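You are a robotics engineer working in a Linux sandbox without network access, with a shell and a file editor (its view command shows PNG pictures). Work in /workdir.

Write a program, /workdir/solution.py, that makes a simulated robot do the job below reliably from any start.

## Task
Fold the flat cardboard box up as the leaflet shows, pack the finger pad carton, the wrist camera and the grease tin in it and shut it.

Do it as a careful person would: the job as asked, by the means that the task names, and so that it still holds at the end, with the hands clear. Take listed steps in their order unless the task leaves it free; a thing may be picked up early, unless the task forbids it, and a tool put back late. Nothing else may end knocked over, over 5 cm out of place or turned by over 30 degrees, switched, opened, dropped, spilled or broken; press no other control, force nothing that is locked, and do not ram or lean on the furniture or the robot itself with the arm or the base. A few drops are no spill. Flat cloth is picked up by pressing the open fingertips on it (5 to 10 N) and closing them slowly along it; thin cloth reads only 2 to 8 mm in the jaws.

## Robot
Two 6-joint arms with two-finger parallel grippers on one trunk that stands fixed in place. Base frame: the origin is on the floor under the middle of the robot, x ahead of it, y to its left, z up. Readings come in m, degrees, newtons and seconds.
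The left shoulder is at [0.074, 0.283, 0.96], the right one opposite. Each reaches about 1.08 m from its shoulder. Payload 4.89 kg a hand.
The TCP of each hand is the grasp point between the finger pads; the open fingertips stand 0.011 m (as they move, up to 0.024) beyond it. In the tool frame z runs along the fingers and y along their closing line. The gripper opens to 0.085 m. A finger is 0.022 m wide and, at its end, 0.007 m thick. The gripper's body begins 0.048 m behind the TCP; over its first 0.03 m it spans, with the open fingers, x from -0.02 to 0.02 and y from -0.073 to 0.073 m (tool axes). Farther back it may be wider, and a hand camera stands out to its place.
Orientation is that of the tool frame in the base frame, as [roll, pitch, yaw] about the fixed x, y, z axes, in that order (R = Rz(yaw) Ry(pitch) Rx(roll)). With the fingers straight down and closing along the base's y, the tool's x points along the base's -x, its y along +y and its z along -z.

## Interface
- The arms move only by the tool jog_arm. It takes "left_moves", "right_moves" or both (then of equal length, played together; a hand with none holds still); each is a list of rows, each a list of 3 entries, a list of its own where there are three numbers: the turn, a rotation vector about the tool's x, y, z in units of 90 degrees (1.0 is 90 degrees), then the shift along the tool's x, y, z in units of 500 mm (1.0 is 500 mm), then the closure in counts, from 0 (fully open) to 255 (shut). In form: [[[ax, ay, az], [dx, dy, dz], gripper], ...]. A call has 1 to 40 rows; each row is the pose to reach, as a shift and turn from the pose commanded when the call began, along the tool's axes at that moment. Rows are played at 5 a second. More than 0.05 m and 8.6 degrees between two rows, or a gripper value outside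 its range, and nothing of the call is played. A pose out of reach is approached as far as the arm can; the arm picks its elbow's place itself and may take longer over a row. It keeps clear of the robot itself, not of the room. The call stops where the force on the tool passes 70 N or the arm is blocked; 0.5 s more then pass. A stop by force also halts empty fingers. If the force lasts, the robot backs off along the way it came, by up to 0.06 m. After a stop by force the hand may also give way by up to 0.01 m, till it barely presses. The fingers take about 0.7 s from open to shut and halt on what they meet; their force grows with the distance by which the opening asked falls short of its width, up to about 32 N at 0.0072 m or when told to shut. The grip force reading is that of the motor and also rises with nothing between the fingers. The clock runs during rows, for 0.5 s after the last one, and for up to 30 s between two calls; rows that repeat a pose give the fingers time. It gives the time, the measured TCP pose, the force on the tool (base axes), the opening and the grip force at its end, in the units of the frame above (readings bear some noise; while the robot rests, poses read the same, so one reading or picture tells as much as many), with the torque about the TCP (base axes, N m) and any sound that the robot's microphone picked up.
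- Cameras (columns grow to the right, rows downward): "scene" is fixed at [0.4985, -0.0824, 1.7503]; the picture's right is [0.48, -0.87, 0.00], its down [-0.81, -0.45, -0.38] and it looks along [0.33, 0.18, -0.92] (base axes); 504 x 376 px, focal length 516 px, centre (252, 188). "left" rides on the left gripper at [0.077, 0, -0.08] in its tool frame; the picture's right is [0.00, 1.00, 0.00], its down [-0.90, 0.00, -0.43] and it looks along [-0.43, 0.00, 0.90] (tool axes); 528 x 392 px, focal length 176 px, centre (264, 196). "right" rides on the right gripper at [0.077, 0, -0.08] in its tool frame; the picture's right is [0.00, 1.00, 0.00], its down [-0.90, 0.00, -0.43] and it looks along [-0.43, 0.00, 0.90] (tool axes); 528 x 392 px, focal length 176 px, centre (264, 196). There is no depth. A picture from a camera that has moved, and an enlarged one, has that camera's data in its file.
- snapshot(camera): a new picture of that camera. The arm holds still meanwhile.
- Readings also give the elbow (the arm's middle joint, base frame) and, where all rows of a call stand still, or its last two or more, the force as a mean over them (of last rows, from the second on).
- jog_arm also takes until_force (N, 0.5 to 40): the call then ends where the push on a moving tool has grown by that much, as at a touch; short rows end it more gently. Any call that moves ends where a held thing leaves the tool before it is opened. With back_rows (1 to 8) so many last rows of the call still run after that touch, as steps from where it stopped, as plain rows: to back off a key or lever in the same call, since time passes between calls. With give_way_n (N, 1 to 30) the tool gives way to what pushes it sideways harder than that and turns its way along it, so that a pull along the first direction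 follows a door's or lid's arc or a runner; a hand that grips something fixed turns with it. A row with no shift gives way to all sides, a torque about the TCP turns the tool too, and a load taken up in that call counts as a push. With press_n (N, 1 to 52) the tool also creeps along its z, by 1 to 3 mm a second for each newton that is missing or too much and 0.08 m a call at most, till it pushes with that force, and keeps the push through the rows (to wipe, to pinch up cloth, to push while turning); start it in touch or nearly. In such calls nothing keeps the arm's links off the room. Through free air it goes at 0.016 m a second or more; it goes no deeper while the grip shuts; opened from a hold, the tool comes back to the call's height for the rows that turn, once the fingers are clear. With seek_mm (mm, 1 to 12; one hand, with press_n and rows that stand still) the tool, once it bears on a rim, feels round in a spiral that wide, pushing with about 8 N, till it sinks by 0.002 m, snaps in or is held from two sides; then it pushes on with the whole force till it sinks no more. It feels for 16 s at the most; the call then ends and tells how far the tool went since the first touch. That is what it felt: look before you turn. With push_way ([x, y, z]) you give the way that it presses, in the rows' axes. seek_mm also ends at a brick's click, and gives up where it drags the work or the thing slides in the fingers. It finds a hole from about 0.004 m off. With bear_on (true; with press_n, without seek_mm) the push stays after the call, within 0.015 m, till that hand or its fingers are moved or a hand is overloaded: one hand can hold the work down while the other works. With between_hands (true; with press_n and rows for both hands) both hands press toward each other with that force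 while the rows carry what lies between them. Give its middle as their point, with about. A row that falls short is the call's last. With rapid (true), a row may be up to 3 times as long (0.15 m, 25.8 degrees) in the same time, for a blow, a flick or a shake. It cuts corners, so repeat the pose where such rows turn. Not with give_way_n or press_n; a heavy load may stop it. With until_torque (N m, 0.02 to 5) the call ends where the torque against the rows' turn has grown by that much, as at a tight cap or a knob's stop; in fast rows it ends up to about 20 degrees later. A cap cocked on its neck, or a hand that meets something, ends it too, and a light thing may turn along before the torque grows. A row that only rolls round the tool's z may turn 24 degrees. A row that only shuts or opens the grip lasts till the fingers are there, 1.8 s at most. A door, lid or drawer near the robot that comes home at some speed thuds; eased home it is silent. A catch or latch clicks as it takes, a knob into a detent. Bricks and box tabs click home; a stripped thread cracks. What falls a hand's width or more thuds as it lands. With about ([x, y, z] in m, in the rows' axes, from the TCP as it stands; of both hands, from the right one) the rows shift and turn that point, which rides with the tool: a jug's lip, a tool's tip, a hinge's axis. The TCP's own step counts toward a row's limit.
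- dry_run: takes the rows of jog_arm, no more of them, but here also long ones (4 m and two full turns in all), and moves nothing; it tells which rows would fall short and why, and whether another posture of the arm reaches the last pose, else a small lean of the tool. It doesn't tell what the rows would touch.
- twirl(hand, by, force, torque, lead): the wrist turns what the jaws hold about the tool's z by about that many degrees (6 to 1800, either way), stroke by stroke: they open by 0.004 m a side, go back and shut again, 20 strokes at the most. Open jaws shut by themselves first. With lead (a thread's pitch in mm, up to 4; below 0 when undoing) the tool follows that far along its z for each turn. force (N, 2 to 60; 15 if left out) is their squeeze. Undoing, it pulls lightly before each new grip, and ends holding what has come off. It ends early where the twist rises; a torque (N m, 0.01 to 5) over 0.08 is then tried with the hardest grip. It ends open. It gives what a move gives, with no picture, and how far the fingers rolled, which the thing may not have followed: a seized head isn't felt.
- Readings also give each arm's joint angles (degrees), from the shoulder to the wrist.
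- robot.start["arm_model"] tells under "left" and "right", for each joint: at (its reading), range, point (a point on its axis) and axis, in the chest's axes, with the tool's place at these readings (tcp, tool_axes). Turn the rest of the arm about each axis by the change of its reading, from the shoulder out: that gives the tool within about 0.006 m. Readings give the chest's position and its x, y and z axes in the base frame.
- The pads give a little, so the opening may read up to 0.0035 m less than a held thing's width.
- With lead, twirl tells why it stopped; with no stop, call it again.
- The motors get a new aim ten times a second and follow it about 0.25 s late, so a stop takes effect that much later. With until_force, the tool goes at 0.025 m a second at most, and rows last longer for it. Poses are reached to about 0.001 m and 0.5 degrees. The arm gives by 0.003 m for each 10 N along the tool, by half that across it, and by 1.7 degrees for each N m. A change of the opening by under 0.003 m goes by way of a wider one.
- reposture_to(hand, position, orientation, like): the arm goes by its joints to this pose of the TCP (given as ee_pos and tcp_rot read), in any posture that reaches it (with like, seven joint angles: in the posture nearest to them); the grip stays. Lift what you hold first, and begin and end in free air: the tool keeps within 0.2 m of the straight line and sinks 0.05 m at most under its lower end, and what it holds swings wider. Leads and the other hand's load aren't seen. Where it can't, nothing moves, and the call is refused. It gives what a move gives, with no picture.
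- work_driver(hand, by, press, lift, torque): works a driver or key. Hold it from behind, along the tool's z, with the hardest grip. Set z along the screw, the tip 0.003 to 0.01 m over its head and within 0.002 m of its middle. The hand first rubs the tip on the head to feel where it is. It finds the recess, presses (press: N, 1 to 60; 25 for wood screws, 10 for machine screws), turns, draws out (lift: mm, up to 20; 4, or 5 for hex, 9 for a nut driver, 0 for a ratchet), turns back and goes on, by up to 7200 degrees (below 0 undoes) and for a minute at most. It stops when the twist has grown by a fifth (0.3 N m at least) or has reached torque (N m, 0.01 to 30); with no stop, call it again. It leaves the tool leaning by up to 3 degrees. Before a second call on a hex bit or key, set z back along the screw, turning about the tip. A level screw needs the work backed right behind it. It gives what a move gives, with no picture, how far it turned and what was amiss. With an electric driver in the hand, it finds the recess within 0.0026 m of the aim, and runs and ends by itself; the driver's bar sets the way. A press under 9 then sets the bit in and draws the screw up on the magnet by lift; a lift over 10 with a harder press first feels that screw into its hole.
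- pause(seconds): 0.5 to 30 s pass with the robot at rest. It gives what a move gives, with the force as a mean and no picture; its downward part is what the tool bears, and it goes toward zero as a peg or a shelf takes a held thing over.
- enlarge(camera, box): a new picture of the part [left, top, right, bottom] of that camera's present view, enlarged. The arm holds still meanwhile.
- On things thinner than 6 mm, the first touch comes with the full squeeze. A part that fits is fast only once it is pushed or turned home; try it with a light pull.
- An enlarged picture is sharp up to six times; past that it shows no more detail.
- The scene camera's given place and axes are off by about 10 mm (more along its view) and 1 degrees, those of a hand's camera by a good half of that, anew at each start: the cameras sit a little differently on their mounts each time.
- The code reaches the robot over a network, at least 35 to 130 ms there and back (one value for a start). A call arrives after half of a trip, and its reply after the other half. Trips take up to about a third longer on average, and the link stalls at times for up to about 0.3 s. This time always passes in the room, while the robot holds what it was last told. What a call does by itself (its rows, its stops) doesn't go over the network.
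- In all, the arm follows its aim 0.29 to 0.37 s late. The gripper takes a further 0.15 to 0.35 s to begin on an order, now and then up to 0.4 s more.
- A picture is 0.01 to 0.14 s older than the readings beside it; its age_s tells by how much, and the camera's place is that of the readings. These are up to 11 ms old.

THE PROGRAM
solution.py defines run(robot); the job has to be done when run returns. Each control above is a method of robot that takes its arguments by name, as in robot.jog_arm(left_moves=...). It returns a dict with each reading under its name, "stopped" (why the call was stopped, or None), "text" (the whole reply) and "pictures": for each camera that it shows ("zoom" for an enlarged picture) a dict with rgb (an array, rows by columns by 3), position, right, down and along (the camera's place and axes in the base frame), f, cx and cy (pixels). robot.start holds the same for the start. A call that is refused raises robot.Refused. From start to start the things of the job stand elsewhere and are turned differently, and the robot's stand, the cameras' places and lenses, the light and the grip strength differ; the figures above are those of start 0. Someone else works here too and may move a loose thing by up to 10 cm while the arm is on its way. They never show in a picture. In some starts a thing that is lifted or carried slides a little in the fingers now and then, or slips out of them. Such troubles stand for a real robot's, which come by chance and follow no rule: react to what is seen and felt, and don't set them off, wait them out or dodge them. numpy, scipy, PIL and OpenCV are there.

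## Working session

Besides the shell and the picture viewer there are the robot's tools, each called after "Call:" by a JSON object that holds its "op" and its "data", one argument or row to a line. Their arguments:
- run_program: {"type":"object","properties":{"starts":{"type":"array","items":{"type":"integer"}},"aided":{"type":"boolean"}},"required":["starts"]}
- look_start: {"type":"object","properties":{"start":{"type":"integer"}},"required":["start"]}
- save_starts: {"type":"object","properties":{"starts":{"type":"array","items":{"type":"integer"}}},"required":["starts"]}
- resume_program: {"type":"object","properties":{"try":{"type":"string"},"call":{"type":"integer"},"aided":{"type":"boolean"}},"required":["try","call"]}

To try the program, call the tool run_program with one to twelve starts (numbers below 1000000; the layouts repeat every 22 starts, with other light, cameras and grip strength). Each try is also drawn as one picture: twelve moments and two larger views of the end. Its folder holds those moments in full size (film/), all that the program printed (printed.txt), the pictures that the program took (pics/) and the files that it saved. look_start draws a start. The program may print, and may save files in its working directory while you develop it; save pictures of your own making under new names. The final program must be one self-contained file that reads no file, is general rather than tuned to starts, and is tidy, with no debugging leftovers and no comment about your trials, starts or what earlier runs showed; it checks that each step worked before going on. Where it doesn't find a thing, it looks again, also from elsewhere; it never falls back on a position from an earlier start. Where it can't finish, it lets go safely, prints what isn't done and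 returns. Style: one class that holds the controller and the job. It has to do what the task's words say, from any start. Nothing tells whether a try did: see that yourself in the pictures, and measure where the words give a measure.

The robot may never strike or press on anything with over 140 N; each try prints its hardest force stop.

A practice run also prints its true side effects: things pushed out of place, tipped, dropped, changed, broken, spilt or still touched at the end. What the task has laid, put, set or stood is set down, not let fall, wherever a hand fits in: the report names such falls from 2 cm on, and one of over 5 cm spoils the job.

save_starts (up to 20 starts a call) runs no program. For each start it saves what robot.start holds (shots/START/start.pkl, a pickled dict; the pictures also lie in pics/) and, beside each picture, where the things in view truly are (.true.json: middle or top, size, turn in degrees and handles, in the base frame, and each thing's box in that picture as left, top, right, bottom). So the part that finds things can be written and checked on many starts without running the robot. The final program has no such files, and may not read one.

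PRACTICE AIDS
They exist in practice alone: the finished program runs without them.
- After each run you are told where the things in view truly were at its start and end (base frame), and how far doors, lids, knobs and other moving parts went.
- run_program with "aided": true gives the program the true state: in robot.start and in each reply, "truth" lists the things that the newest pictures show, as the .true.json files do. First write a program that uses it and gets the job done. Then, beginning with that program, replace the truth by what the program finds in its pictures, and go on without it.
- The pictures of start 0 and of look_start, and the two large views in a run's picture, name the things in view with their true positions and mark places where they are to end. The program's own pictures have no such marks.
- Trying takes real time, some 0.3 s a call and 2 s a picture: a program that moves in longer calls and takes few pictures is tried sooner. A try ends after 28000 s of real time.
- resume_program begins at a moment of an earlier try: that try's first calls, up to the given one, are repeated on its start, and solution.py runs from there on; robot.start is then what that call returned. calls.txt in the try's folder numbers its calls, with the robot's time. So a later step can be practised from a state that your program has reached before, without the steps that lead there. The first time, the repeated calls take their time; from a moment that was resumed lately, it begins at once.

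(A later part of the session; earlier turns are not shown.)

```bash
cd /workdir && cat src/00_head.py src/05_paths.py
```

```text
"""Folds a flat mailer box, packs three things into it and shuts it.

The card springs back, so each crease is bent well past its place by one hand
while the other holds the box down. Every step is written in the box's own
frame: the origin lies on the table under the middle of the box's floor, y
points to the lid and x to the far side. Before each step the box is measured
with the cameras and, if the arms have no room for the step, slid to where they
have. Lengths are in metres, angles in degrees, forces in newtons.
"""
import itertools
import re
from collections import Counter, namedtuple
from functools import partial

import cv2
import numpy as np
from scipy.optimize import least_squares
from scipy.spatial.transform import Rotation

X, Y, Z = np.eye(3)
HANDS = ('left', 'right')
OTHER = {'left': 'right', 'right': 'left'}
ARM_BASE = {'left': np.array([0.06, 0.42, 0.96]), 'right': np.array([0.06, -0.42, 0.96])}
WIDE = 0.0853    # the jaws' full opening
AMPLE = 0.018    # a margin of so much leaves nothing to be wished
TRIES = 8        # so often a step is tried
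TABLE = 0.74     # height of the table top
CARD = 0.003     # thickness of the card
WALL = 0.0565    # height of the finished box
FREE_HEIGHTS = (0.13, 0.19, 0.075, 0.26, 0.34)  # where the TCP may cross the table, the best first
CARRY_HEIGHTS = (0.095, 0.13, 0.19, 0.26)       # the same with a thing in the hand
SIDES = {'near': -1, 'far': 1}
ENDS = {'front': -1, 'back': 1}

# The board of the leaflet's easel: half its width, how far back its top leans, its height.
EASEL = (0.21, 0.135, 0.265)
EASEL_DEPTH = 0.193

# The tennis ball (its radius, the height of its middle) and its dish (radius, height), which mirrors the table.
BALL, DISH = (0.033, 0.037), (0.046, 0.028)

# The things to pack: their length, width and height, and the colour that they are told by.
THINGS = {
    'finger pad carton': ((0.070, 0.044, 0.020), 'orange'),
    'wrist camera': ((0.052, 0.030, 0.019), 'black'),
    'grease tin': ((0.046, 0.046, 0.019), 'blue'),
}

# The grid on which the table and what stands on it are mapped.
CELL, LEVEL = 0.005, 0.01
GRID = np.stack(np.meshgrid(np.arange(0, 1.5, CELL), np.arange(-1.1, 0.9, CELL), [TABLE], indexing='ij'), -1)[:, :, 0]


def make_panels():
    """The flat blank: name -> (parent, a point of the hinge, the way out from it, corners)."""
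    panels = {}

    def add(name, parent, hinge, outward, corners, signs=(1, 1)):
        corners = np.array([(x * signs[0], y * signs[1], 1.5) for x, y in corners]) / 1000
        panels[name] = (parent, outward * hinge / 1000 + Z * CARD / 2, outward, corners)

    def band(y0, half0, y1, half1):
        return [(-half0, y0), (half0, y0), (half1, y1), (-half1, y1)]

    add('floor', None, 0, Y, band(-86.5, 91.5, 86.5, 91.5))
    add('front wall', 'floor', 86.5, -Y, band(-86.5, 91.5, -140, 91.5))
    add('wall top', 'front wall', 140, -Y, band(-140, 88.5, -146.5, 88.5))
    add('inner wall', 'wall top', 146.5, -Y, band(-146.5, 88, -196.5, 86))
    add('back wall', 'floor', 86.5, Y, band(86.5, 91.5, 139.7, 91.5))
    add('lid', 'back wall', 139.7, Y, band(139.7, 87, 302.5, 87))
    add('flap', 'lid', 302.5, Y, band(302.5, 81.5, 347, 70))
    for side, sx in SIDES.items():
        add(f'{side} side', 'floor', 91.5, sx * X, [(91.5, -83.2), (144.5, -83.2), (144.5, 83.2), (91.5, 83.2)], (sx, 1))
        add(f'{side} tab', 'inner wall', 196.5, -Y, [(34, 196.5), (67, 196.5), (67, 199.3), (34, 199.3)], (sx, -1))
        add(f'{side} wing', 'lid', 87, sx * X,
            [(87, 146), (95, 147.5), (103, 153), (112, 163), (122, 178), (132, 195), (132, 279), (87, 296)], (sx, 1))
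        for end, sy in ENDS.items():
            add(f'{side} {end} ear', f'{side} side', 83.2, sy * Y,
                [(95, 83.2), (142.5, 83.2), (142.5, 122), (133, 142.2), (95, 142.2)], (sx, sy))
    return panels


PANELS = make_panels()
TRAY = dict.fromkeys(['front wall', 'wall top', 'inner wall', 'near side', 'far side', 'near front ear', 'far front ear'], 90)
SHUT = dict.fromkeys(['back wall', 'lid', 'flap', 'near wing', 'far wing'], 90)
FLOOR_ROOM = np.array([(-0.074, -0.064), (0.074, 0.072)])  # where things leave the lid's wings and flap free


# ---------------------------------------------------------------- geometry

def unit(vector):
    return vector / np.linalg.norm(vector, axis=-1, keepdims=True)


def ramp(value, zero, one):
    return np.clip((value - zero) / (one - zero), 0, 1)


def swing(start, toward, angle):
    """The direction `start`, turned by `angle` toward a direction square to it."""
    return start * np.cos(np.radians(angle)) + toward * np.sin(np.radians(angle))


def turn(axis, angle):
    return Rotation.from_rotvec(unit(axis) * angle, degrees=True).as_matrix()


def pose(position, rotation=np.eye(3)):
    frame = np.eye(4)
    frame[:3, :3], frame[:3, 3] = rotation, position
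    return frame


def lying(places):
    """Frames on the table for places given as (x, y, yaw)."""
    x, y, yaw = np.moveaxis(np.asarray(places, float), -1, 0)
    cos, sin = np.cos(np.radians(yaw)), np.sin(np.radians(yaw))
    frames = np.tile(pose(Z * TABLE), x.shape + (1, 1))
    frames[..., 0, 0], frames[..., 0, 1], frames[..., 0, 3] = cos, -sin, x
    frames[..., 1, 0], frames[..., 1, 1], frames[..., 1, 3] = sin, cos, y
    return frames


def place_of(frame):
    return np.append(frame[:2, 3], np.degrees(np.arctan2(frame[1, 0], frame[0, 0])))


def carry(frames, points):
    """Points given in one frame, or in each of many, in the frame outside."""
    return np.asarray(points) @ np.swapaxes(frames[..., :3, :3], -1, -2) + frames[..., None, :3, 3]


def lattice(*axes):
    return np.stack(np.meshgrid(*axes, indexing='ij'), -1).reshape(-1, len(axes))


def glide(start, goal, step, step_angle=8):
    """Evenly spaced poses after `start` up to `goal`."""
    shift = goal[:3, 3] - start[:3, 3]
    twist = Rotation.from_matrix(start[:3, :3].T @ goal[:3, :3]).as_rotvec(degrees=True)
    count = int(max(np.linalg.norm(shift) / step, np.linalg.norm(twist) / step_angle)) + 1
    return [pose(start[:3, 3] + shift * t, start[:3, :3] @ Rotation.from_rotvec(twist * t, degrees=True).as_matrix())
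            for t in np.linspace(0, 1, count + 1)[1:]]


def rim(corners, step):
    """Points along a polygon's edges, and the edge's direction at each."""
    points, ways = [], []
    for start, end in zip(corners, np.roll(corners, -1, axis=0)):
        count = int(np.linalg.norm(end - start) / step) + 1
        points += [start + (end - start) * (k + 0.5) / count for k in range(count)]
        ways += [unit(end - start)] * count
    return np.array(points), np.array(ways)


def inset(corners, points):
    """How far points lie inside a convex polygon, seen from above."""
    edges = unit(np.roll(corners, -1, axis=0)[:, :2] - corners[:, :2])
    normals = edges[:, ::-1] * (-1, 1)
    normals *= np.sign(((corners.mean(0) - corners)[:, :2] * normals).sum(1))[:, None]
    return (points[..., :2] @ normals.T - (corners[:, :2] * normals).sum(1)).min(-1)


# ---------------------------------------------------------------- the box

def panel_frames(bends):
    """For each panel, the frame that takes its flat points to where the bent creases put them."""
    frames = {None: np.eye(4)}
    for name, (parent, hinge, outward, _) in PANELS.items():
        frames[name] = frames[parent]
        if bends.get(name):
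            rotation = turn(np.cross(outward, Z), bends[name])
            frames[name] = frames[parent] @ pose(hinge - rotation @ hinge, rotation)
    return frames


def panel_points(bends, step=0.015, names=PANELS):
    """Points spread over the panels, in the box's frame."""
    frames, points = panel_frames(bends), []
    for name in names:
        corners = PANELS[name][3]
        low, high = corners.min(0), corners.max(0)
        flat = lattice(np.arange(low[0] + step / 2, high[0], step), np.arange(low[1] + step / 2, high[1], step), [CARD / 2])
        points.append(carry(frames[name], np.r_[flat[inset(corners, flat) > 0], corners]))
    return np.concatenate(points)


# ---------------------------------------------------------------- the robot

def tool(camera_side, lean=0, lean_to=X):
    """Fingers down with the camera to one side, and the wrist leaning over toward `lean_to`."""
    return turn(np.cross(Z, lean_to), lean) @ np.column_stack([camera_side, np.cross(camera_side, Z), -Z])


def finger_reach(width):
    """How far the fingertips stand beyond the TCP; they swing forward as the jaws shut."""
    return 0.011 + 0.94 * (np.sqrt(0.05706 ** 2 - (width / 2 - 0.005) ** 2) - 0.043)


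def tip(point, rotation, width=0.0, lead=np.zeros(3)):
    """A waypoint (TCP pose, opening) with the fingertips at `point`: their middle, or their edge toward `lead`."""
    edge = np.clip(8 * lead @ rotation[:, :2], -1, 1) * (0.011, width / 2 + 0.007)
    return pose(point - rotation @ np.append(edge, finger_reach(width)), rotation), width


def shifted(waypoint, shift):
    return pose(shift) @ waypoint[0], waypoint[1]


def hand_balls(width):
    """Balls (x, y, z, radius) round the hand in its own frame, from the fingertips back."""
    reach, half = finger_reach(width), width / 2
    pairs = [(half + 0.002, reach - 0.012, 0.012), (half + 0.003, reach - 0.034, 0.016),
             (0.016 + 0.8 * half, -0.038, 0.019), (0.054, -0.068, 0.023)]
    return np.array([(0, sign * y, z, radius) for y, z, radius in pairs for sign in (-1, 1)] + [
        (0, 0, -0.075, 0.03), (0.08, 0, -0.09, 0.028), (0.05, 0, -0.11, 0.022), (-0.04, 0, -0.096, 0.024)] + [
        (0, 0, z, 0.042) for z in np.linspace(-0.115, -0.275, 5)])


def arm_body(hand, tcp, width):
    """Balls round an arm for TCP poses: their centres, their radii, and the slack to the limits of reach."""
    side, base = (1 if hand == 'left' else -1), ARM_BASE[hand]
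    wrist = tcp[..., :3, 3] - 0.242 * tcp[..., :3, 2]
    out = wrist - base
    radial = np.hypot(out[..., 0], out[..., 1])
    pan = (np.arctan2(out[..., 1], out[..., 0]) + side * np.arcsin(np.minimum(0.134 / radial, 1)))[..., None]
    ahead = np.cos(pan) * X + np.sin(pan) * Y
    inward = side * np.cross(ahead, Z)
    link = unit(side * np.cross(inward, tcp[..., :3, 2]))
    joint = wrist - 0.1 * link
    forward, up = ((joint - base) * ahead).sum(-1), (joint - base)[..., 2]
    span = np.hypot(forward, up)
    raised = np.arccos(np.clip((span ** 2 + 0.425 ** 2 - 0.392 ** 2) / (2 * 0.425 * span), -1, 1))
    pitch = (np.arctan2(up, forward) + raised)[..., None]
    elbow = base + 0.425 * (np.cos(pitch) * ahead + np.sin(pitch) * Z)
    roll = np.arctan2((tcp[..., :3, 1] * link).sum(-1), -(tcp[..., :3, 0] * link).sum(-1))
    slack = np.minimum.reduce([0.808 - span, span - 0.18, radial - 0.255, tcp[..., 0, 3] - 0.21, wrist[..., 0] - 0.19,
                               (170 - np.degrees(np.abs(roll))) * 0.003])
    housing = joint - 0.127 * inward
    arm = [(joint + link * t, 0.043) for t in (-0.028, 0.015, 0.058)] + [(joint - inward * t, 0.043) for t in (0.04, 0.08)]
    arm += [(housing + (elbow - housing) * t, 0.056) for t in np.linspace(0, 1, 7)[:-1]] + [(elbow, 0.065)]
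    arm += [(base + 0.138 * inward + (elbow - base) * t, 0.066) for t in np.linspace(0, 1, 6)]
    balls = hand_balls(width)
    centres = np.concatenate([carry(tcp, balls[:, :3]), np.stack([centre for centre, _ in arm], -2)], -2)
    return centres, np.append(balls[:, 3], [radius for _, radius in arm]), slack


def gap(centres, radii, other_centres, other_radii):
    """The least distance between two sets of balls."""
    squares = ((centres ** 2).sum(-1)[..., :, None] + (other_centres ** 2).sum(-1)[..., None, :]
               - 2 * centres @ np.swapaxes(other_centres, -1, -2))
    return (np.sqrt(np.abs(squares)) - radii[:, None] - other_radii).min((-1, -2))


def hand_gap(points, waypoint, first=4):
    """How far the hand, from its ball `first` on (the fingers are 0 to 3), stays from points."""
    balls = hand_balls(waypoint[1])[first:]
    return gap(carry(waypoint[0], balls[:, :3]), balls[:, 3], points, np.zeros(len(points)))


def clear_of(points, waypoints):
    return [waypoint for waypoint in waypoints if hand_gap(points, waypoint) > 0.005]


# ---------------------------------------------------------------- pictures

def project(view, points):
    local = (points - view['eye'][:3, 3]) @ view['eye'][:3, :3]
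    return local[..., :2] / np.maximum(local[..., 2:], 1e-3) * view['f'] + view['centre']


def sample(image, pixels):
    """The image's values at pixels of any shape; zero outside of it."""
    flat = np.clip(pixels, -9, 9999).astype(np.float32).reshape(-1, 2)
    rows = np.resize(flat, (len(flat) // 1024 + 1, 1024, 2))
    values = cv2.remap(np.asarray(image, np.float32), rows, None, cv2.INTER_LINEAR)
    return values.ravel()[:len(flat)].reshape(pixels.shape[:-1])


def silhouette(view, place, bends, scale=1):
    """Where the box shows in a view, as a mask."""
    mask = np.zeros(np.multiply(view['clear'].shape, scale), np.uint8)
    frames = panel_frames(bends)
    for name, (*_, corners) in PANELS.items():
        solid = np.r_[corners - Z * CARD / 2, corners + Z * CARD / 2]
        pixels = np.clip(project(view, carry(lying(place) @ frames[name], solid)), -4000, 4000)
        cv2.fillConvexPoly(mask, cv2.convexHull(np.int32(pixels * scale * 16)), 1, shift=4)
    return mask


def best_place(clues, middle, span, step):
    """The place (x, y, yaw) near `middle` where points fall best on images, and its score.

    A clue is (view, image, points); it scores the image's mean over the points."""
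    def score(places):
        frames = lying(places)
        return sum(sample(image, project(view, carry(frames, points))).mean(-1) for view, image, points in clues)

    step = np.array(step, float)
    places = middle + lattice(*[np.arange(-(s // d), s // d + 1) * d for s, d in zip(span, step)])
    for _ in range(5):
        scores = np.concatenate([score(places[i:i + 2000]) for i in range(0, len(places), 2000)])
        best = places[np.argsort(-scores)[:24]]
        step /= 2
        places = np.unique((best[:, None] + lattice(*[(-1, 0, 1)] * 3) * step).reshape(-1, 3).round(6), axis=0)
    return best[0], scores.max()


# ---------------------------------------------------------------- the fingers' paths, in the box's frame

# The free edge of a panel: a point of its hinge, the way out, how far out it lies, and the tool's rotation there.
Edge = namedtuple('Edge', 'hinge outward length rotation')


def at_edge(edge, beyond, angle=0, height=0.0):
    """The fingertip so far beyond a panel's edge, with the panel lifted by `angle`."""
    point = edge.hinge * (1, 1, 0) + (edge.length + beyond) * swing(edge.outward, Z, angle) + height * Z
    return tip(point, edge.rotation, lead=-edge.outward)


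def sweep_path(edge, farthest):
    """Gets behind a lifted panel, lays it over to `farthest` and lets it come back."""
    def behind(angle):
        radius = edge.length - 0.011
        point = edge.hinge - CARD / 2 * swing(edge.outward, Z, angle + 90)
        if angle < 90:
            point = point + edge.length * swing(edge.outward, Z, angle) - np.interp(angle, [45, 90], [0.015, 0.011]) * Z
        else:
            point = point + radius * swing(edge.outward, Z, angle)
        return tip(point, edge.rotation, lead=-edge.outward)

    path = [behind(angle) for angle in np.r_[np.linspace(24, farthest, 36), np.linspace(farthest, farthest / 2.3, 12)]]
    return [shifted(path[0], 0.012 * edge.outward)] + path + [shifted(path[-1], 0.015 * edge.outward + 0.02 * Z)]


def ear_path(sx, sy, rotation):
    """Walks a finger round an ear's hinge from outside till the ear lies along its side, and lets it come back."""
    def behind(angle, distance=0.0):
        along, face = swing(sy * Y, -sx * X, angle), swing(sy * Y, -sx * X, angle + 90)
        distance += CARD / 2 + abs(face @ rotation[:, :2]) @ (0.011, 0.007)
        return tip(np.array([sx * 0.0915, sy * 0.0832, 0.016]) + 0.04 * along - distance * face, rotation)

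    return [behind(-50, 0.008)] + [behind(angle) for angle in np.r_[np.linspace(-50, 170, 36), np.linspace(170, 72, 10)]]


def roll_paths(sx):
    """Pushes the front wall up, then opens so that one finger lays the inner wall over, and pinches the two together.

    Gives three paths: the beginning for walls that stretch out, that for walls that curl already, and the pinching."""
    x, camera = sx * 0.05, sx * X

    def pushing(angle):
        point = np.array([x, -0.088, CARD / 2 + 0.003 * np.cos(np.radians(angle))]) + 0.086 * swing(-Y, Z, angle)
        return tip(point, tool(camera, 25 - angle / 9, -Y), lead=Y)

    def laying(angle, width):
        point = np.array([x, -0.0835, 0.055]) + 0.038 * swing(Z, Y, angle) - 0.003 * swing(Z, Y, angle + 90)
        rotation = tool(camera, 15 * ramp(angle, 90, 30), -Y)
        return tip(point - np.sign(rotation[1, 1]) * rotation[:, 1] * (width / 2 + 0.007 * ramp(angle, 100, 80)),
                   rotation, width)

    def straddling(angle, lean, width):
        rotation = tool(camera, lean, -Y)
        point = np.array([x, -0.0885, CARD / 2]) + 0.042 * swing(-Y, Z, angle)
        return tip(point + np.sign(rotation[1, 1]) * rotation[:, 1] * width / 2, rotation, width)

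    stretched = [shifted(pushing(3), -0.025 * Y)] + [pushing(angle) for angle in np.linspace(3, 103, 30)]
    stretched += [laying(30 + k, 0.0055 * k) for k in range(9)] + [laying(angle, 0.044) for angle in np.linspace(40, 100, 20)]
    curled = [shifted(straddling(35, 35, 0.08), 0.004 * Z - 0.012 * Y)]
    curled += [straddling(angle, 35, 0.08) for angle in np.linspace(35, 90, 14)]
    curled += [straddling(90, 35, width) for width in np.linspace(0.074, 0.05, 5)] + [straddling(90, 20, 0.046)]
    laid = [laying(angle, 0.044) for angle in np.linspace(103, 130, 10)]
    pinching = [tip((x, -0.0885 + max(width, 0.0095) / 2, z), tool(camera), width)
                for width, z in ((0.036, 0.025), (0.028, 0.021), (0.02, 0.018), (0.014, 0.018), (0.008, 0.018))]
    return stretched + laid, curled + laid, pinching


def raise_path(camera):
    """Closes on the standing flap, swings its hinge round the back wall's foot past upright, and comes half back."""
    def holding(angle):
        rotation = tool(camera, np.interp(angle, [0, 30, 100], [0, 10, 30]), -Y)
        hinge = PANELS['back wall'][1] + np.interp(angle, [0, 20, 100], [0.216, 0.213, 0.212]) * swing(Y, Z, angle)
        return tip(hinge - 0.016 * rotation[:, 2], rotation, CARD)[0], 0.0

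    closing = [tip((0, 0.318 - 0.0155 * t, 0.021), tool(camera), 0.05 - 0.047 * t) for t in np.arange(6) / 6]
    return closing + [holding(angle) for angle in np.r_[np.linspace(0.5, 102, 33), np.linspace(102, 55, 12)]]


def shut_paths(camera, first_lean):
    """The lid hand's three paths: swinging the lid upright (by its angle); spreading, so that one finger brings the lid over while
    the other stands behind the back wall; and tipping about that finger, so that the first lowers the lid."""
    def front_finger(point, lean, width=0.0):
        return tip(point, tool(camera, lean, Y), width, lead=-Y)

    def swinging(angle):
        lean = np.interp(angle, [30, 55], [first_lean, 25])
        overlap = 0.03 * swing(Z, Y, lean) * (1, ramp(angle, 95, 65), 1)
        return front_finger(0.0865 * Y + 0.214 * swing(Y, Z, angle) - overlap, lean)

    def on_lid(opening, radius, lean, width):
        point = np.array([0, 0.0865, 0.0547]) + radius * swing(-Y, Z, opening) + CARD / 2 * swing(Z, Y, opening)
        return front_finger(point, lean, width)

    def backing(lean):
        rotation = tool(camera, lean, Y)
        return tip(np.array([0, 0.0885, 0.04]) - np.sign(rotation[1, 1]) * rotation[:, 1] * 0.0425, rotation, 0.085)

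    spreading = [on_lid(86 - 6 * t, 0.125 - 0.051 * t, 25, 0.085 * t) for t in np.linspace(0, 1, 14)]
    pushing = [on_lid(a, np.interp(a, [45, 80], [0.08, 0.074]), np.interp(a, [36, 80], [35, 25]), 0.085) for a in np.linspace(80, 36, 24)]
    return swinging, spreading + pushing, [backing(a) for a in np.linspace(35, 20, 16)]


def grasp_pose(camera_side, lean, span):
    """The TCP's pose for gripping a low thing `span` wide that lies at the origin."""
    rotation = tool(camera_side, lean, camera_side)
    low = 0.003 + 0.011 * abs(np.sin(np.radians(lean)))
    return tip(0.011 * Z + rotation[:, 2] * (0.011 - low) / np.cos(np.radians(lean)), rotation, span)[0]


# A way to carry a thing: the hand, its TCP's pose in the thing's frame, the jaws' opening before and in the grip,
# the TCP's last pose in the box's frame, and whether that is in the box.
Carry = namedtuple('Carry', 'hand grasp opening span drop direct')

# A step of the job: its ways, the best first, and a call that tells whether it is done. A way is (act, phases):
# the call that does it, and for each of its phases the waypoints of each hand, in the box's frame.
Step = namedtuple('Step', 'name ways done')


def phase(hand, waypoints, hold=None, **needs):
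    """One hand comes down to its waypoints and rises from them, while the other stays at `hold`.

    A point given as `backed` must have the table under it."""
    above = [shifted(waypoint, Z * max(FREE_HEIGHTS[0] - waypoint[0][2, 3], 0)) for waypoint in (waypoints[0], waypoints[-1])]
    return {hand: list(waypoints) + above, OTHER[hand]: [hold] if hold else [], **needs}
```

```bash
cd /workdir && cat src/10_init.py src/30_plan.py
```

```text
class BoxPacker:
    """The controller of both arms and the job. A step that cannot go on raises RuntimeError."""

    def __init__(self, robot):
        self.robot = robot
        self.reading = robot.start
        self.aim = {hand: self.tcp(hand) for hand in HANDS}
        self.width = {hand: WIDE for hand in HANDS}
        self.astray = list(HANDS)                # the hands that do not stand back, the last one moved first
        self.tries = Counter()                   # how often each step was begun
        self.heard = ''                          # the sounds picked up
        self.mounts = {camera: np.zeros(6) for camera in ('scene',) + HANDS}
        self.place = None                        # the box's x, y and yaw
        self.bends = {}                          # the angle at which each bent crease rests
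        self.worked = []                         # the creases that were bent since the last look
        self.things = dict.fromkeys(THINGS)      # where the things lie that are still to pack
        self.packed = {}                         # the corners of what the others cover of the box's floor
        self.table = None                        # the corners of the table top
        self.easel = np.zeros(GRID.shape[:2])    # the height of the leaflet's easel over each cell
        self.ball = None                         # where the tennis ball lies in its dish
        self.clutter = np.zeros(GRID.shape[:2])  # the height of all else that stands on the table
        self.room = None                         # the distance to the nearest obstacle, by level and cell

    # ------------------------------------------------------------ moving

    def tcp(self, hand):
        rotation = Rotation.from_euler('xyz', self.reading[f'{hand}_tcp_rot'], degrees=True)
        return pose(self.reading[f'{hand}_ee_pos'], rotation.as_matrix())

    def body(self, hand):
        return arm_body(hand, self.tcp(hand), self.reading[f'{hand}_opening'])[:2]

    def force(self, hand):
        """The force on a hand, in the box's frame."""
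        return np.array(self.reading[f'{hand}_ft_force']) @ lying(self.place)[:3, :3]

    def placed(self, waypoints):
        """Waypoints of the box's frame in the base frame."""
        return [(lying(self.place) @ frame, width) for frame, width in waypoints]

    def move(self, hand, waypoints, step=0.04, **options):
        """Plays waypoints (TCP pose, opening) in rows of at most `step`. Tells whether a touch ended them."""
        rows, last = [], self.aim[hand]
        for frame, width in waypoints:
            rows += [(between, width) for between in glide(last, frame, step)]
            last = frame
        self.astray = [hand] + [other for other in self.astray if other != hand]
        while rows:
            played, rows, moves = rows[:40], rows[40:], []
            for frame, width in played:
                change = np.linalg.inv(self.aim[hand]) @ frame
                moves.append([(Rotation.from_matrix(change[:3, :3]).as_rotvec(degrees=True) / 90).tolist(),
                              (change[:3, 3] / 0.5).tolist(), float(255 * np.clip(1 - width / WIDE, 0, 1))])
            self.reading = self.robot.jog_arm(**{f'{hand}_moves': moves}, **options)
            self.heard += ''.join(re.findall('heard:.*', self.reading['text']))
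            self.aim[hand], self.width[hand] = played[-1]
            stop = self.reading['stopped'] or ''
            if stop or options or np.linalg.norm(self.reading[f'{hand}_ft_force']) < 2:
                self.aim[hand] = self.tcp(hand)
            if 'as much as was asked' in stop:
                return True
            if 'left the tool' in stop:
                row = re.search(r'row (\d+)', stop)
                return self.move(hand, played[min(int(row[1]), len(played)) - 1 if row else -1:] + rows, step, **options)
            if stop:
                raise RuntimeError(stop)
        return False

    def follow(self, hand, waypoints, step=0.01, **options):
        return self.move(hand, self.placed(waypoints), step, **options)

    def grip(self, hand, width):
        self.move(hand, [(self.aim[hand], width)] * 3)

    def press(self, hand, force, shift=np.zeros(3)):
        """Presses straight down, and keeps it up while the other hand works."""
        frame = pose(shift) @ self.aim[hand]
        self.move(hand, [(frame, self.width[hand])] * 7, press_n=force, bear_on=True, push_way=(-frame[2, :3]).tolist())

    def hover(self, hand, waypoint, height):
        """Goes to a height over a waypoint of the box, and makes sure that the box is still there."""
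        self.travel(hand, *self.placed([shifted(waypoint, height * Z)]))
        self.look_closely()

    def touch(self, hand, waypoint):
        """Sets the fingertips on the box."""
        self.hover(hand, waypoint, 0.07)
        self.follow(hand, [shifted(waypoint, 0.009 * Z)], 0.015)
        if not self.follow(hand, [shifted(waypoint, -0.006 * Z)], 0.002, until_force=4):
            raise RuntimeError('the fingers do not feel the box')

    def hold(self, hand, waypoint, force):
        """Holds the box down, without pushing it sideways."""
        self.touch(hand, waypoint)
        self.press(hand, force)
        sideways = np.multiply(self.reading[f'{hand}_ft_force'], (1, 1, 0))
        if np.linalg.norm(sideways) > 4:
            self.press(hand, force, 0.0002 * sideways)

    def margin(self, hand, poses, width):
        """For TCP poses: the least distance to an obstacle or to the limits of reach, and the arm's balls."""
        centres, radii, slack = arm_body(hand, poses, width)
        over_table = (centres[..., 2] - radii)[..., 6:].min(-1) - TABLE
        return np.minimum.reduce([slack, (self.room_at(centres) - radii).min(-1), over_table + 0.005]), (centres, radii)

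    def free_margin(self, hand, poses, width, airborne=True):
        """The margin with the other arm where it is now and, for the `airborne` poses, with the box as well."""
        margin, balls = self.margin(hand, poses, width)
        box = carry(lying(self.place), panel_points(self.bends, 0.03))
        from_box = np.where(airborne, gap(*balls, box, np.full(len(box), 0.015)), 1)
        return np.minimum.reduce([margin, gap(*balls, *self.body(OTHER[hand])), from_box])

    def route(self, hand, start, goal, width=0.0, heights=FREE_HEIGHTS, least=-0.004):
        """A way from one pose to another (up, across and down) with a margin of at `least` so much, or None."""
        base = ARM_BASE[hand]
        ends = np.array([start, goal])
        inward = unit((base - ends[:, :3, 3]) * (1, 1, 0))
        rolls = np.degrees(np.arctan2(np.cross(inward, ends[:, :3, 0])[:, 2], (inward * ends[:, :3, 0]).sum(1)))
        centre = 12 * np.sign(base[1])  # the middle of the last joint's range
        roll = ((rolls - centre + 180) % 360 - 180 + centre).mean()
        inward = unit(inward.sum(0))
        radius = np.linalg.norm((base - ends[:, :3, 3])[:, :2], axis=1).mean()
        best, best_score = None, -np.inf
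        for pull, aside, height in itertools.product((None, 0, 0.12, -0.1, 0.25), (0, 15, -15), heights):
            if pull is None and aside:
                continue
            over = [pose(Z * np.clip(TABLE + height - end[2, 3], 0, 0.26)) @ end for end in ends]
            if pull is not None:
                way = turn(Z, aside) @ inward
                middle = (base - way * (radius - pull)) * (1, 1, 0) + Z * max(TABLE + height, min(ends[:, 2, 3]))
                over.insert(1, pose(middle, tool(turn(Z, roll) @ way, 15 * (radius - pull > 0.7), way)))
            corners = [start] + over + [goal]
            legs = [glide(a, b, 0.025) for a, b in zip(corners, corners[1:])]
            airborne = np.repeat([False] + [True] * (len(legs) - 2) + [False], [len(leg) for leg in legs])
            margins = self.free_margin(hand, np.array([start] + sum(legs, [])), width, np.append(False, airborne))
            from_ends = np.minimum(np.arange(len(margins)), np.arange(len(margins))[::-1])
            at_ends = min(margins[0], margins[-1])
            score = (margins - np.minimum(0.012, at_ends + 0.002 * from_ends)).min()
            if score > best_score and margins.min() > min(least, at_ends - 0.006):
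                best, best_score = corners[1:], score
            if score > -0.003:
                break
        return best

    def travel(self, hand, waypoint, held=0.0):
        """Goes to a waypoint through free air, and makes sure of being there."""
        goal, width = waypoint
        start = self.aim[hand]
        route = self.route(hand, start, goal, max(width, self.width[hand], held), CARRY_HEIGHTS if held else FREE_HEIGHTS)
        if route is None:
            raise RuntimeError(f'the {hand} hand has no clear way')
        self.move(hand, [(route[0], self.width[hand])] + [(frame, width) for frame in route[1:-1]])
        self.move(hand, [waypoint] * 2, 0.02)
        self.move(hand, [waypoint])
        miss = np.linalg.inv(goal) @ self.tcp(hand) - np.eye(4)
        if np.linalg.norm(miss[:3, 3]) > 0.004 or np.abs(miss[:3, :3]).max() > 0.04:
            self.move(hand, [(frame, width) for frame in route[-2::-1] + [start]])
            raise RuntimeError(f'the {hand} hand did not get where it should')

    def lift_clear(self, hand):
        """Takes a hand that is down at the work straight up, or back along its fingers if there is more room so."""
        start = self.aim[hand]
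        rise = TABLE + 0.12 - start[2, 3]
        if rise > 0.01:
            goals = np.array([pose(way * rise / way[2]) @ start for way in (Z, -start[:3, 2])])
            margins = np.minimum(self.free_margin(hand, goals, self.width[hand], False), 0.005)
            self.move(hand, [(goals[np.argmax(margins)], self.width[hand])], 0.02)

    # ------------------------------------------------------------ making room

    def rate(self, ways, places):
        """For each place of the box, the margin of the roomiest way (ample ones rate alike) and that way's number."""
        frames, known = lying(places), {}
        best, chosen = np.full(len(places), -0.03), np.zeros(len(places), int)

        def posed(hand, waypoint):
            key = hand, waypoint[0].tobytes(), waypoint[1]
            if key not in known:
                margin, (centres, radii) = self.margin(hand, frames @ waypoint[0], waypoint[1])
                known[key] = margin, np.float32(centres), np.float32(radii)
            return known[key]

        for number, (_, phases) in enumerate(ways):
            margin = np.full(len(places), AMPLE)
            for waypoints, hand in itertools.product(phases, HANDS):
                for waypoint in waypoints[hand]:
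                    margin = np.minimum(margin, posed(hand, waypoint)[0])
            for waypoints in phases:
                if 'backed' in waypoints:
                    margin = np.minimum(margin, inset(self.table, carry(frames, [waypoints['backed']])[:, 0]) - 0.02)
                for left, right in itertools.product(waypoints['left'], waypoints['right']):
                    better = margin > best + 0.002
                    if better.any():
                        (_, centres, radii), (_, others, other_radii) = posed('left', left), posed('right', right)
                        between = gap(centres[better], radii, others[better], other_radii)
                        margin[better] = np.minimum(margin[better], between)
            better = margin > best + 0.002
            best[better], chosen[better] = margin[better], number
        return best, chosen

    def standing(self, places):
        """How well the box stands at places: its distance from obstacles, and from tipping off the table."""
        frames = lying(places)
        clear = self.room_at(carry(frames, panel_points(self.bends, 0.02))).min(-1)
        bearing = [(x, y, 0) for x in (-0.07, 0.07) for y in (-0.07, 0.07)] + [(0, -0.12, 0), (0, 0.2, 0)]
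        return clear, inset(self.table, carry(frames, bearing)).min(-1)

    def make_room(self, steps):
        """Gives a way not yet tried for the first step. If the step lacks room, or has failed twice where the box
        lies, the box is slid to where it has room, and as many of the later steps as can be. A box with things in it
        is not slid, so packing needs room for all."""
        ways, needed = steps[0].ways, len(steps) if len(steps) <= len(THINGS) + 2 else 1
        elsewhere = needed == 1 and self.tries[steps[0].name] in (3, 5, 7)
        for _ in range(3):
            now = min(self.rate(step.ways, [self.place])[0][0] for step in steps[:needed])
            if self.packed or now > 0.004 and not elsewhere:
                break
            if not self.slide_for(steps, needed, min(now + 0.004, 0.009), 0.05 * elsewhere):
                break
            elsewhere = False
            self.look()
        (margin,), (chosen,) = self.rate(ways, [self.place])
        if margin < -0.008:
            raise RuntimeError('there is no room for it')
        return ways.pop(chosen)[0]

    def slide_for(self, steps, needed, least_margin, least_shift):
        """Slides the box to a place with room for the first `needed` steps; tells whether there is one.

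        The flat blank can only be pressed and drawn along, which does not turn it."""
        sides = [name for name in ('near side', 'far side') if self.is_bent(name, 60)]
        shifts = lattice(np.arange(-0.3, 0.31, 0.02), np.arange(-0.3, 0.31, 0.02), np.arange(-48, 49, 8) if sides else [0])
        lengths = np.linalg.norm(shifts[:, :2], axis=1)
        places = self.place + shifts[(lengths >= least_shift) & (lengths < 0.3)]
        places = places[inset(self.table, places) > 0.08]
        clear_now, borne_now = self.standing([self.place])
        for t in (1, 0.15, 0.3, 0.5, 0.75):
            clear, borne = self.standing(self.place + t * (places - self.place))
            places = places[(clear >= min(0.015, clear_now[0] - 0.005 + 0.02 * t)) & (borne >= min(0, borne_now[0] + 0.02 * t))]
        effort = np.linalg.norm((places - self.place) * (1, 1, 0.003), axis=1)
        margins, served = np.full(len(places), AMPLE), np.zeros(len(places))
        alive = np.arange(len(places))
        for number, step in enumerate(steps):
            margin = self.rate(step.ways, places[alive])[0]
            keep = margin > (least_margin if number < needed else 0.008)
            alive, margin = alive[keep], margin[keep]
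            margins[alive], served[alive] = np.minimum(margins[alive], margin), number + 1
            alive = alive[margins[alive] > 0.008] if number >= needed - 1 else alive
            if not len(alive):
                break
        slides = self.slide_ways(sides)
        order = np.argsort(effort - 0.1 * served - 15 * margins)
        for place in places[order[served[order] >= needed][:60]]:
            track = np.linspace(self.place, place, 9)
            room = [self.free_margin(hand, pose(rise * Z) @ lying(track) @ frame, width, False).min()
                    for hand, _, (frame, width) in slides for rise in (0, 0.08)]
            room = np.reshape(room, (-1, 2)).min(1)
            if max(room) > 0.005:
                self.slide(*slides[np.argmax(np.minimum(room, AMPLE))], track)
                return True
        return False

    def slide_ways(self, sides):
        """Ways to take hold of the box (hand, side, waypoint): by one of the standing `sides`, else on its floor."""
        spots = [(name, PANELS[name][2] * 0.0925 + 0.03 * Z, (-Y, Y)) for name in sides] or [(None, CARD * Z, (-X, Y, X, -Y))]
        points = panel_points(self.bends)
        return [(hand, side, waypoint) for lean in (0, -15, 15, -28) for side, spot, cameras in spots for hand in HANDS
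                for waypoint in clear_of(points, [tip(spot, tool(camera, lean, camera), 0.056) for camera in cameras])]

    def slide(self, hand, side, waypoint, track):
        """Takes the box along a track of places, gripping a side or else pressing the open fingertips on it."""
        if side:
            self.hover(hand, waypoint, 0.05)
            if self.follow(hand, [waypoint], until_force=4):
                raise RuntimeError('the fingers came down on the box')
            self.grip(hand, 0.0)
            self.expect({side: max(self.bends[side], 82)})
        else:
            self.touch(hand, waypoint)
            self.press(hand, 10)
        held = np.linalg.inv(lying(self.place)) @ self.aim[hand]
        pressing = {} if side else {'press_n': 10, 'push_way': (-held[2, :3]).tolist()}
        self.move(hand, [(frame @ held, self.width[hand]) for frame in lying(track[1:])], 0.012, **pressing)
        self.grip(hand, waypoint[1])
        self.place, self.astray = track[-1], [hand, OTHER[hand]]
```

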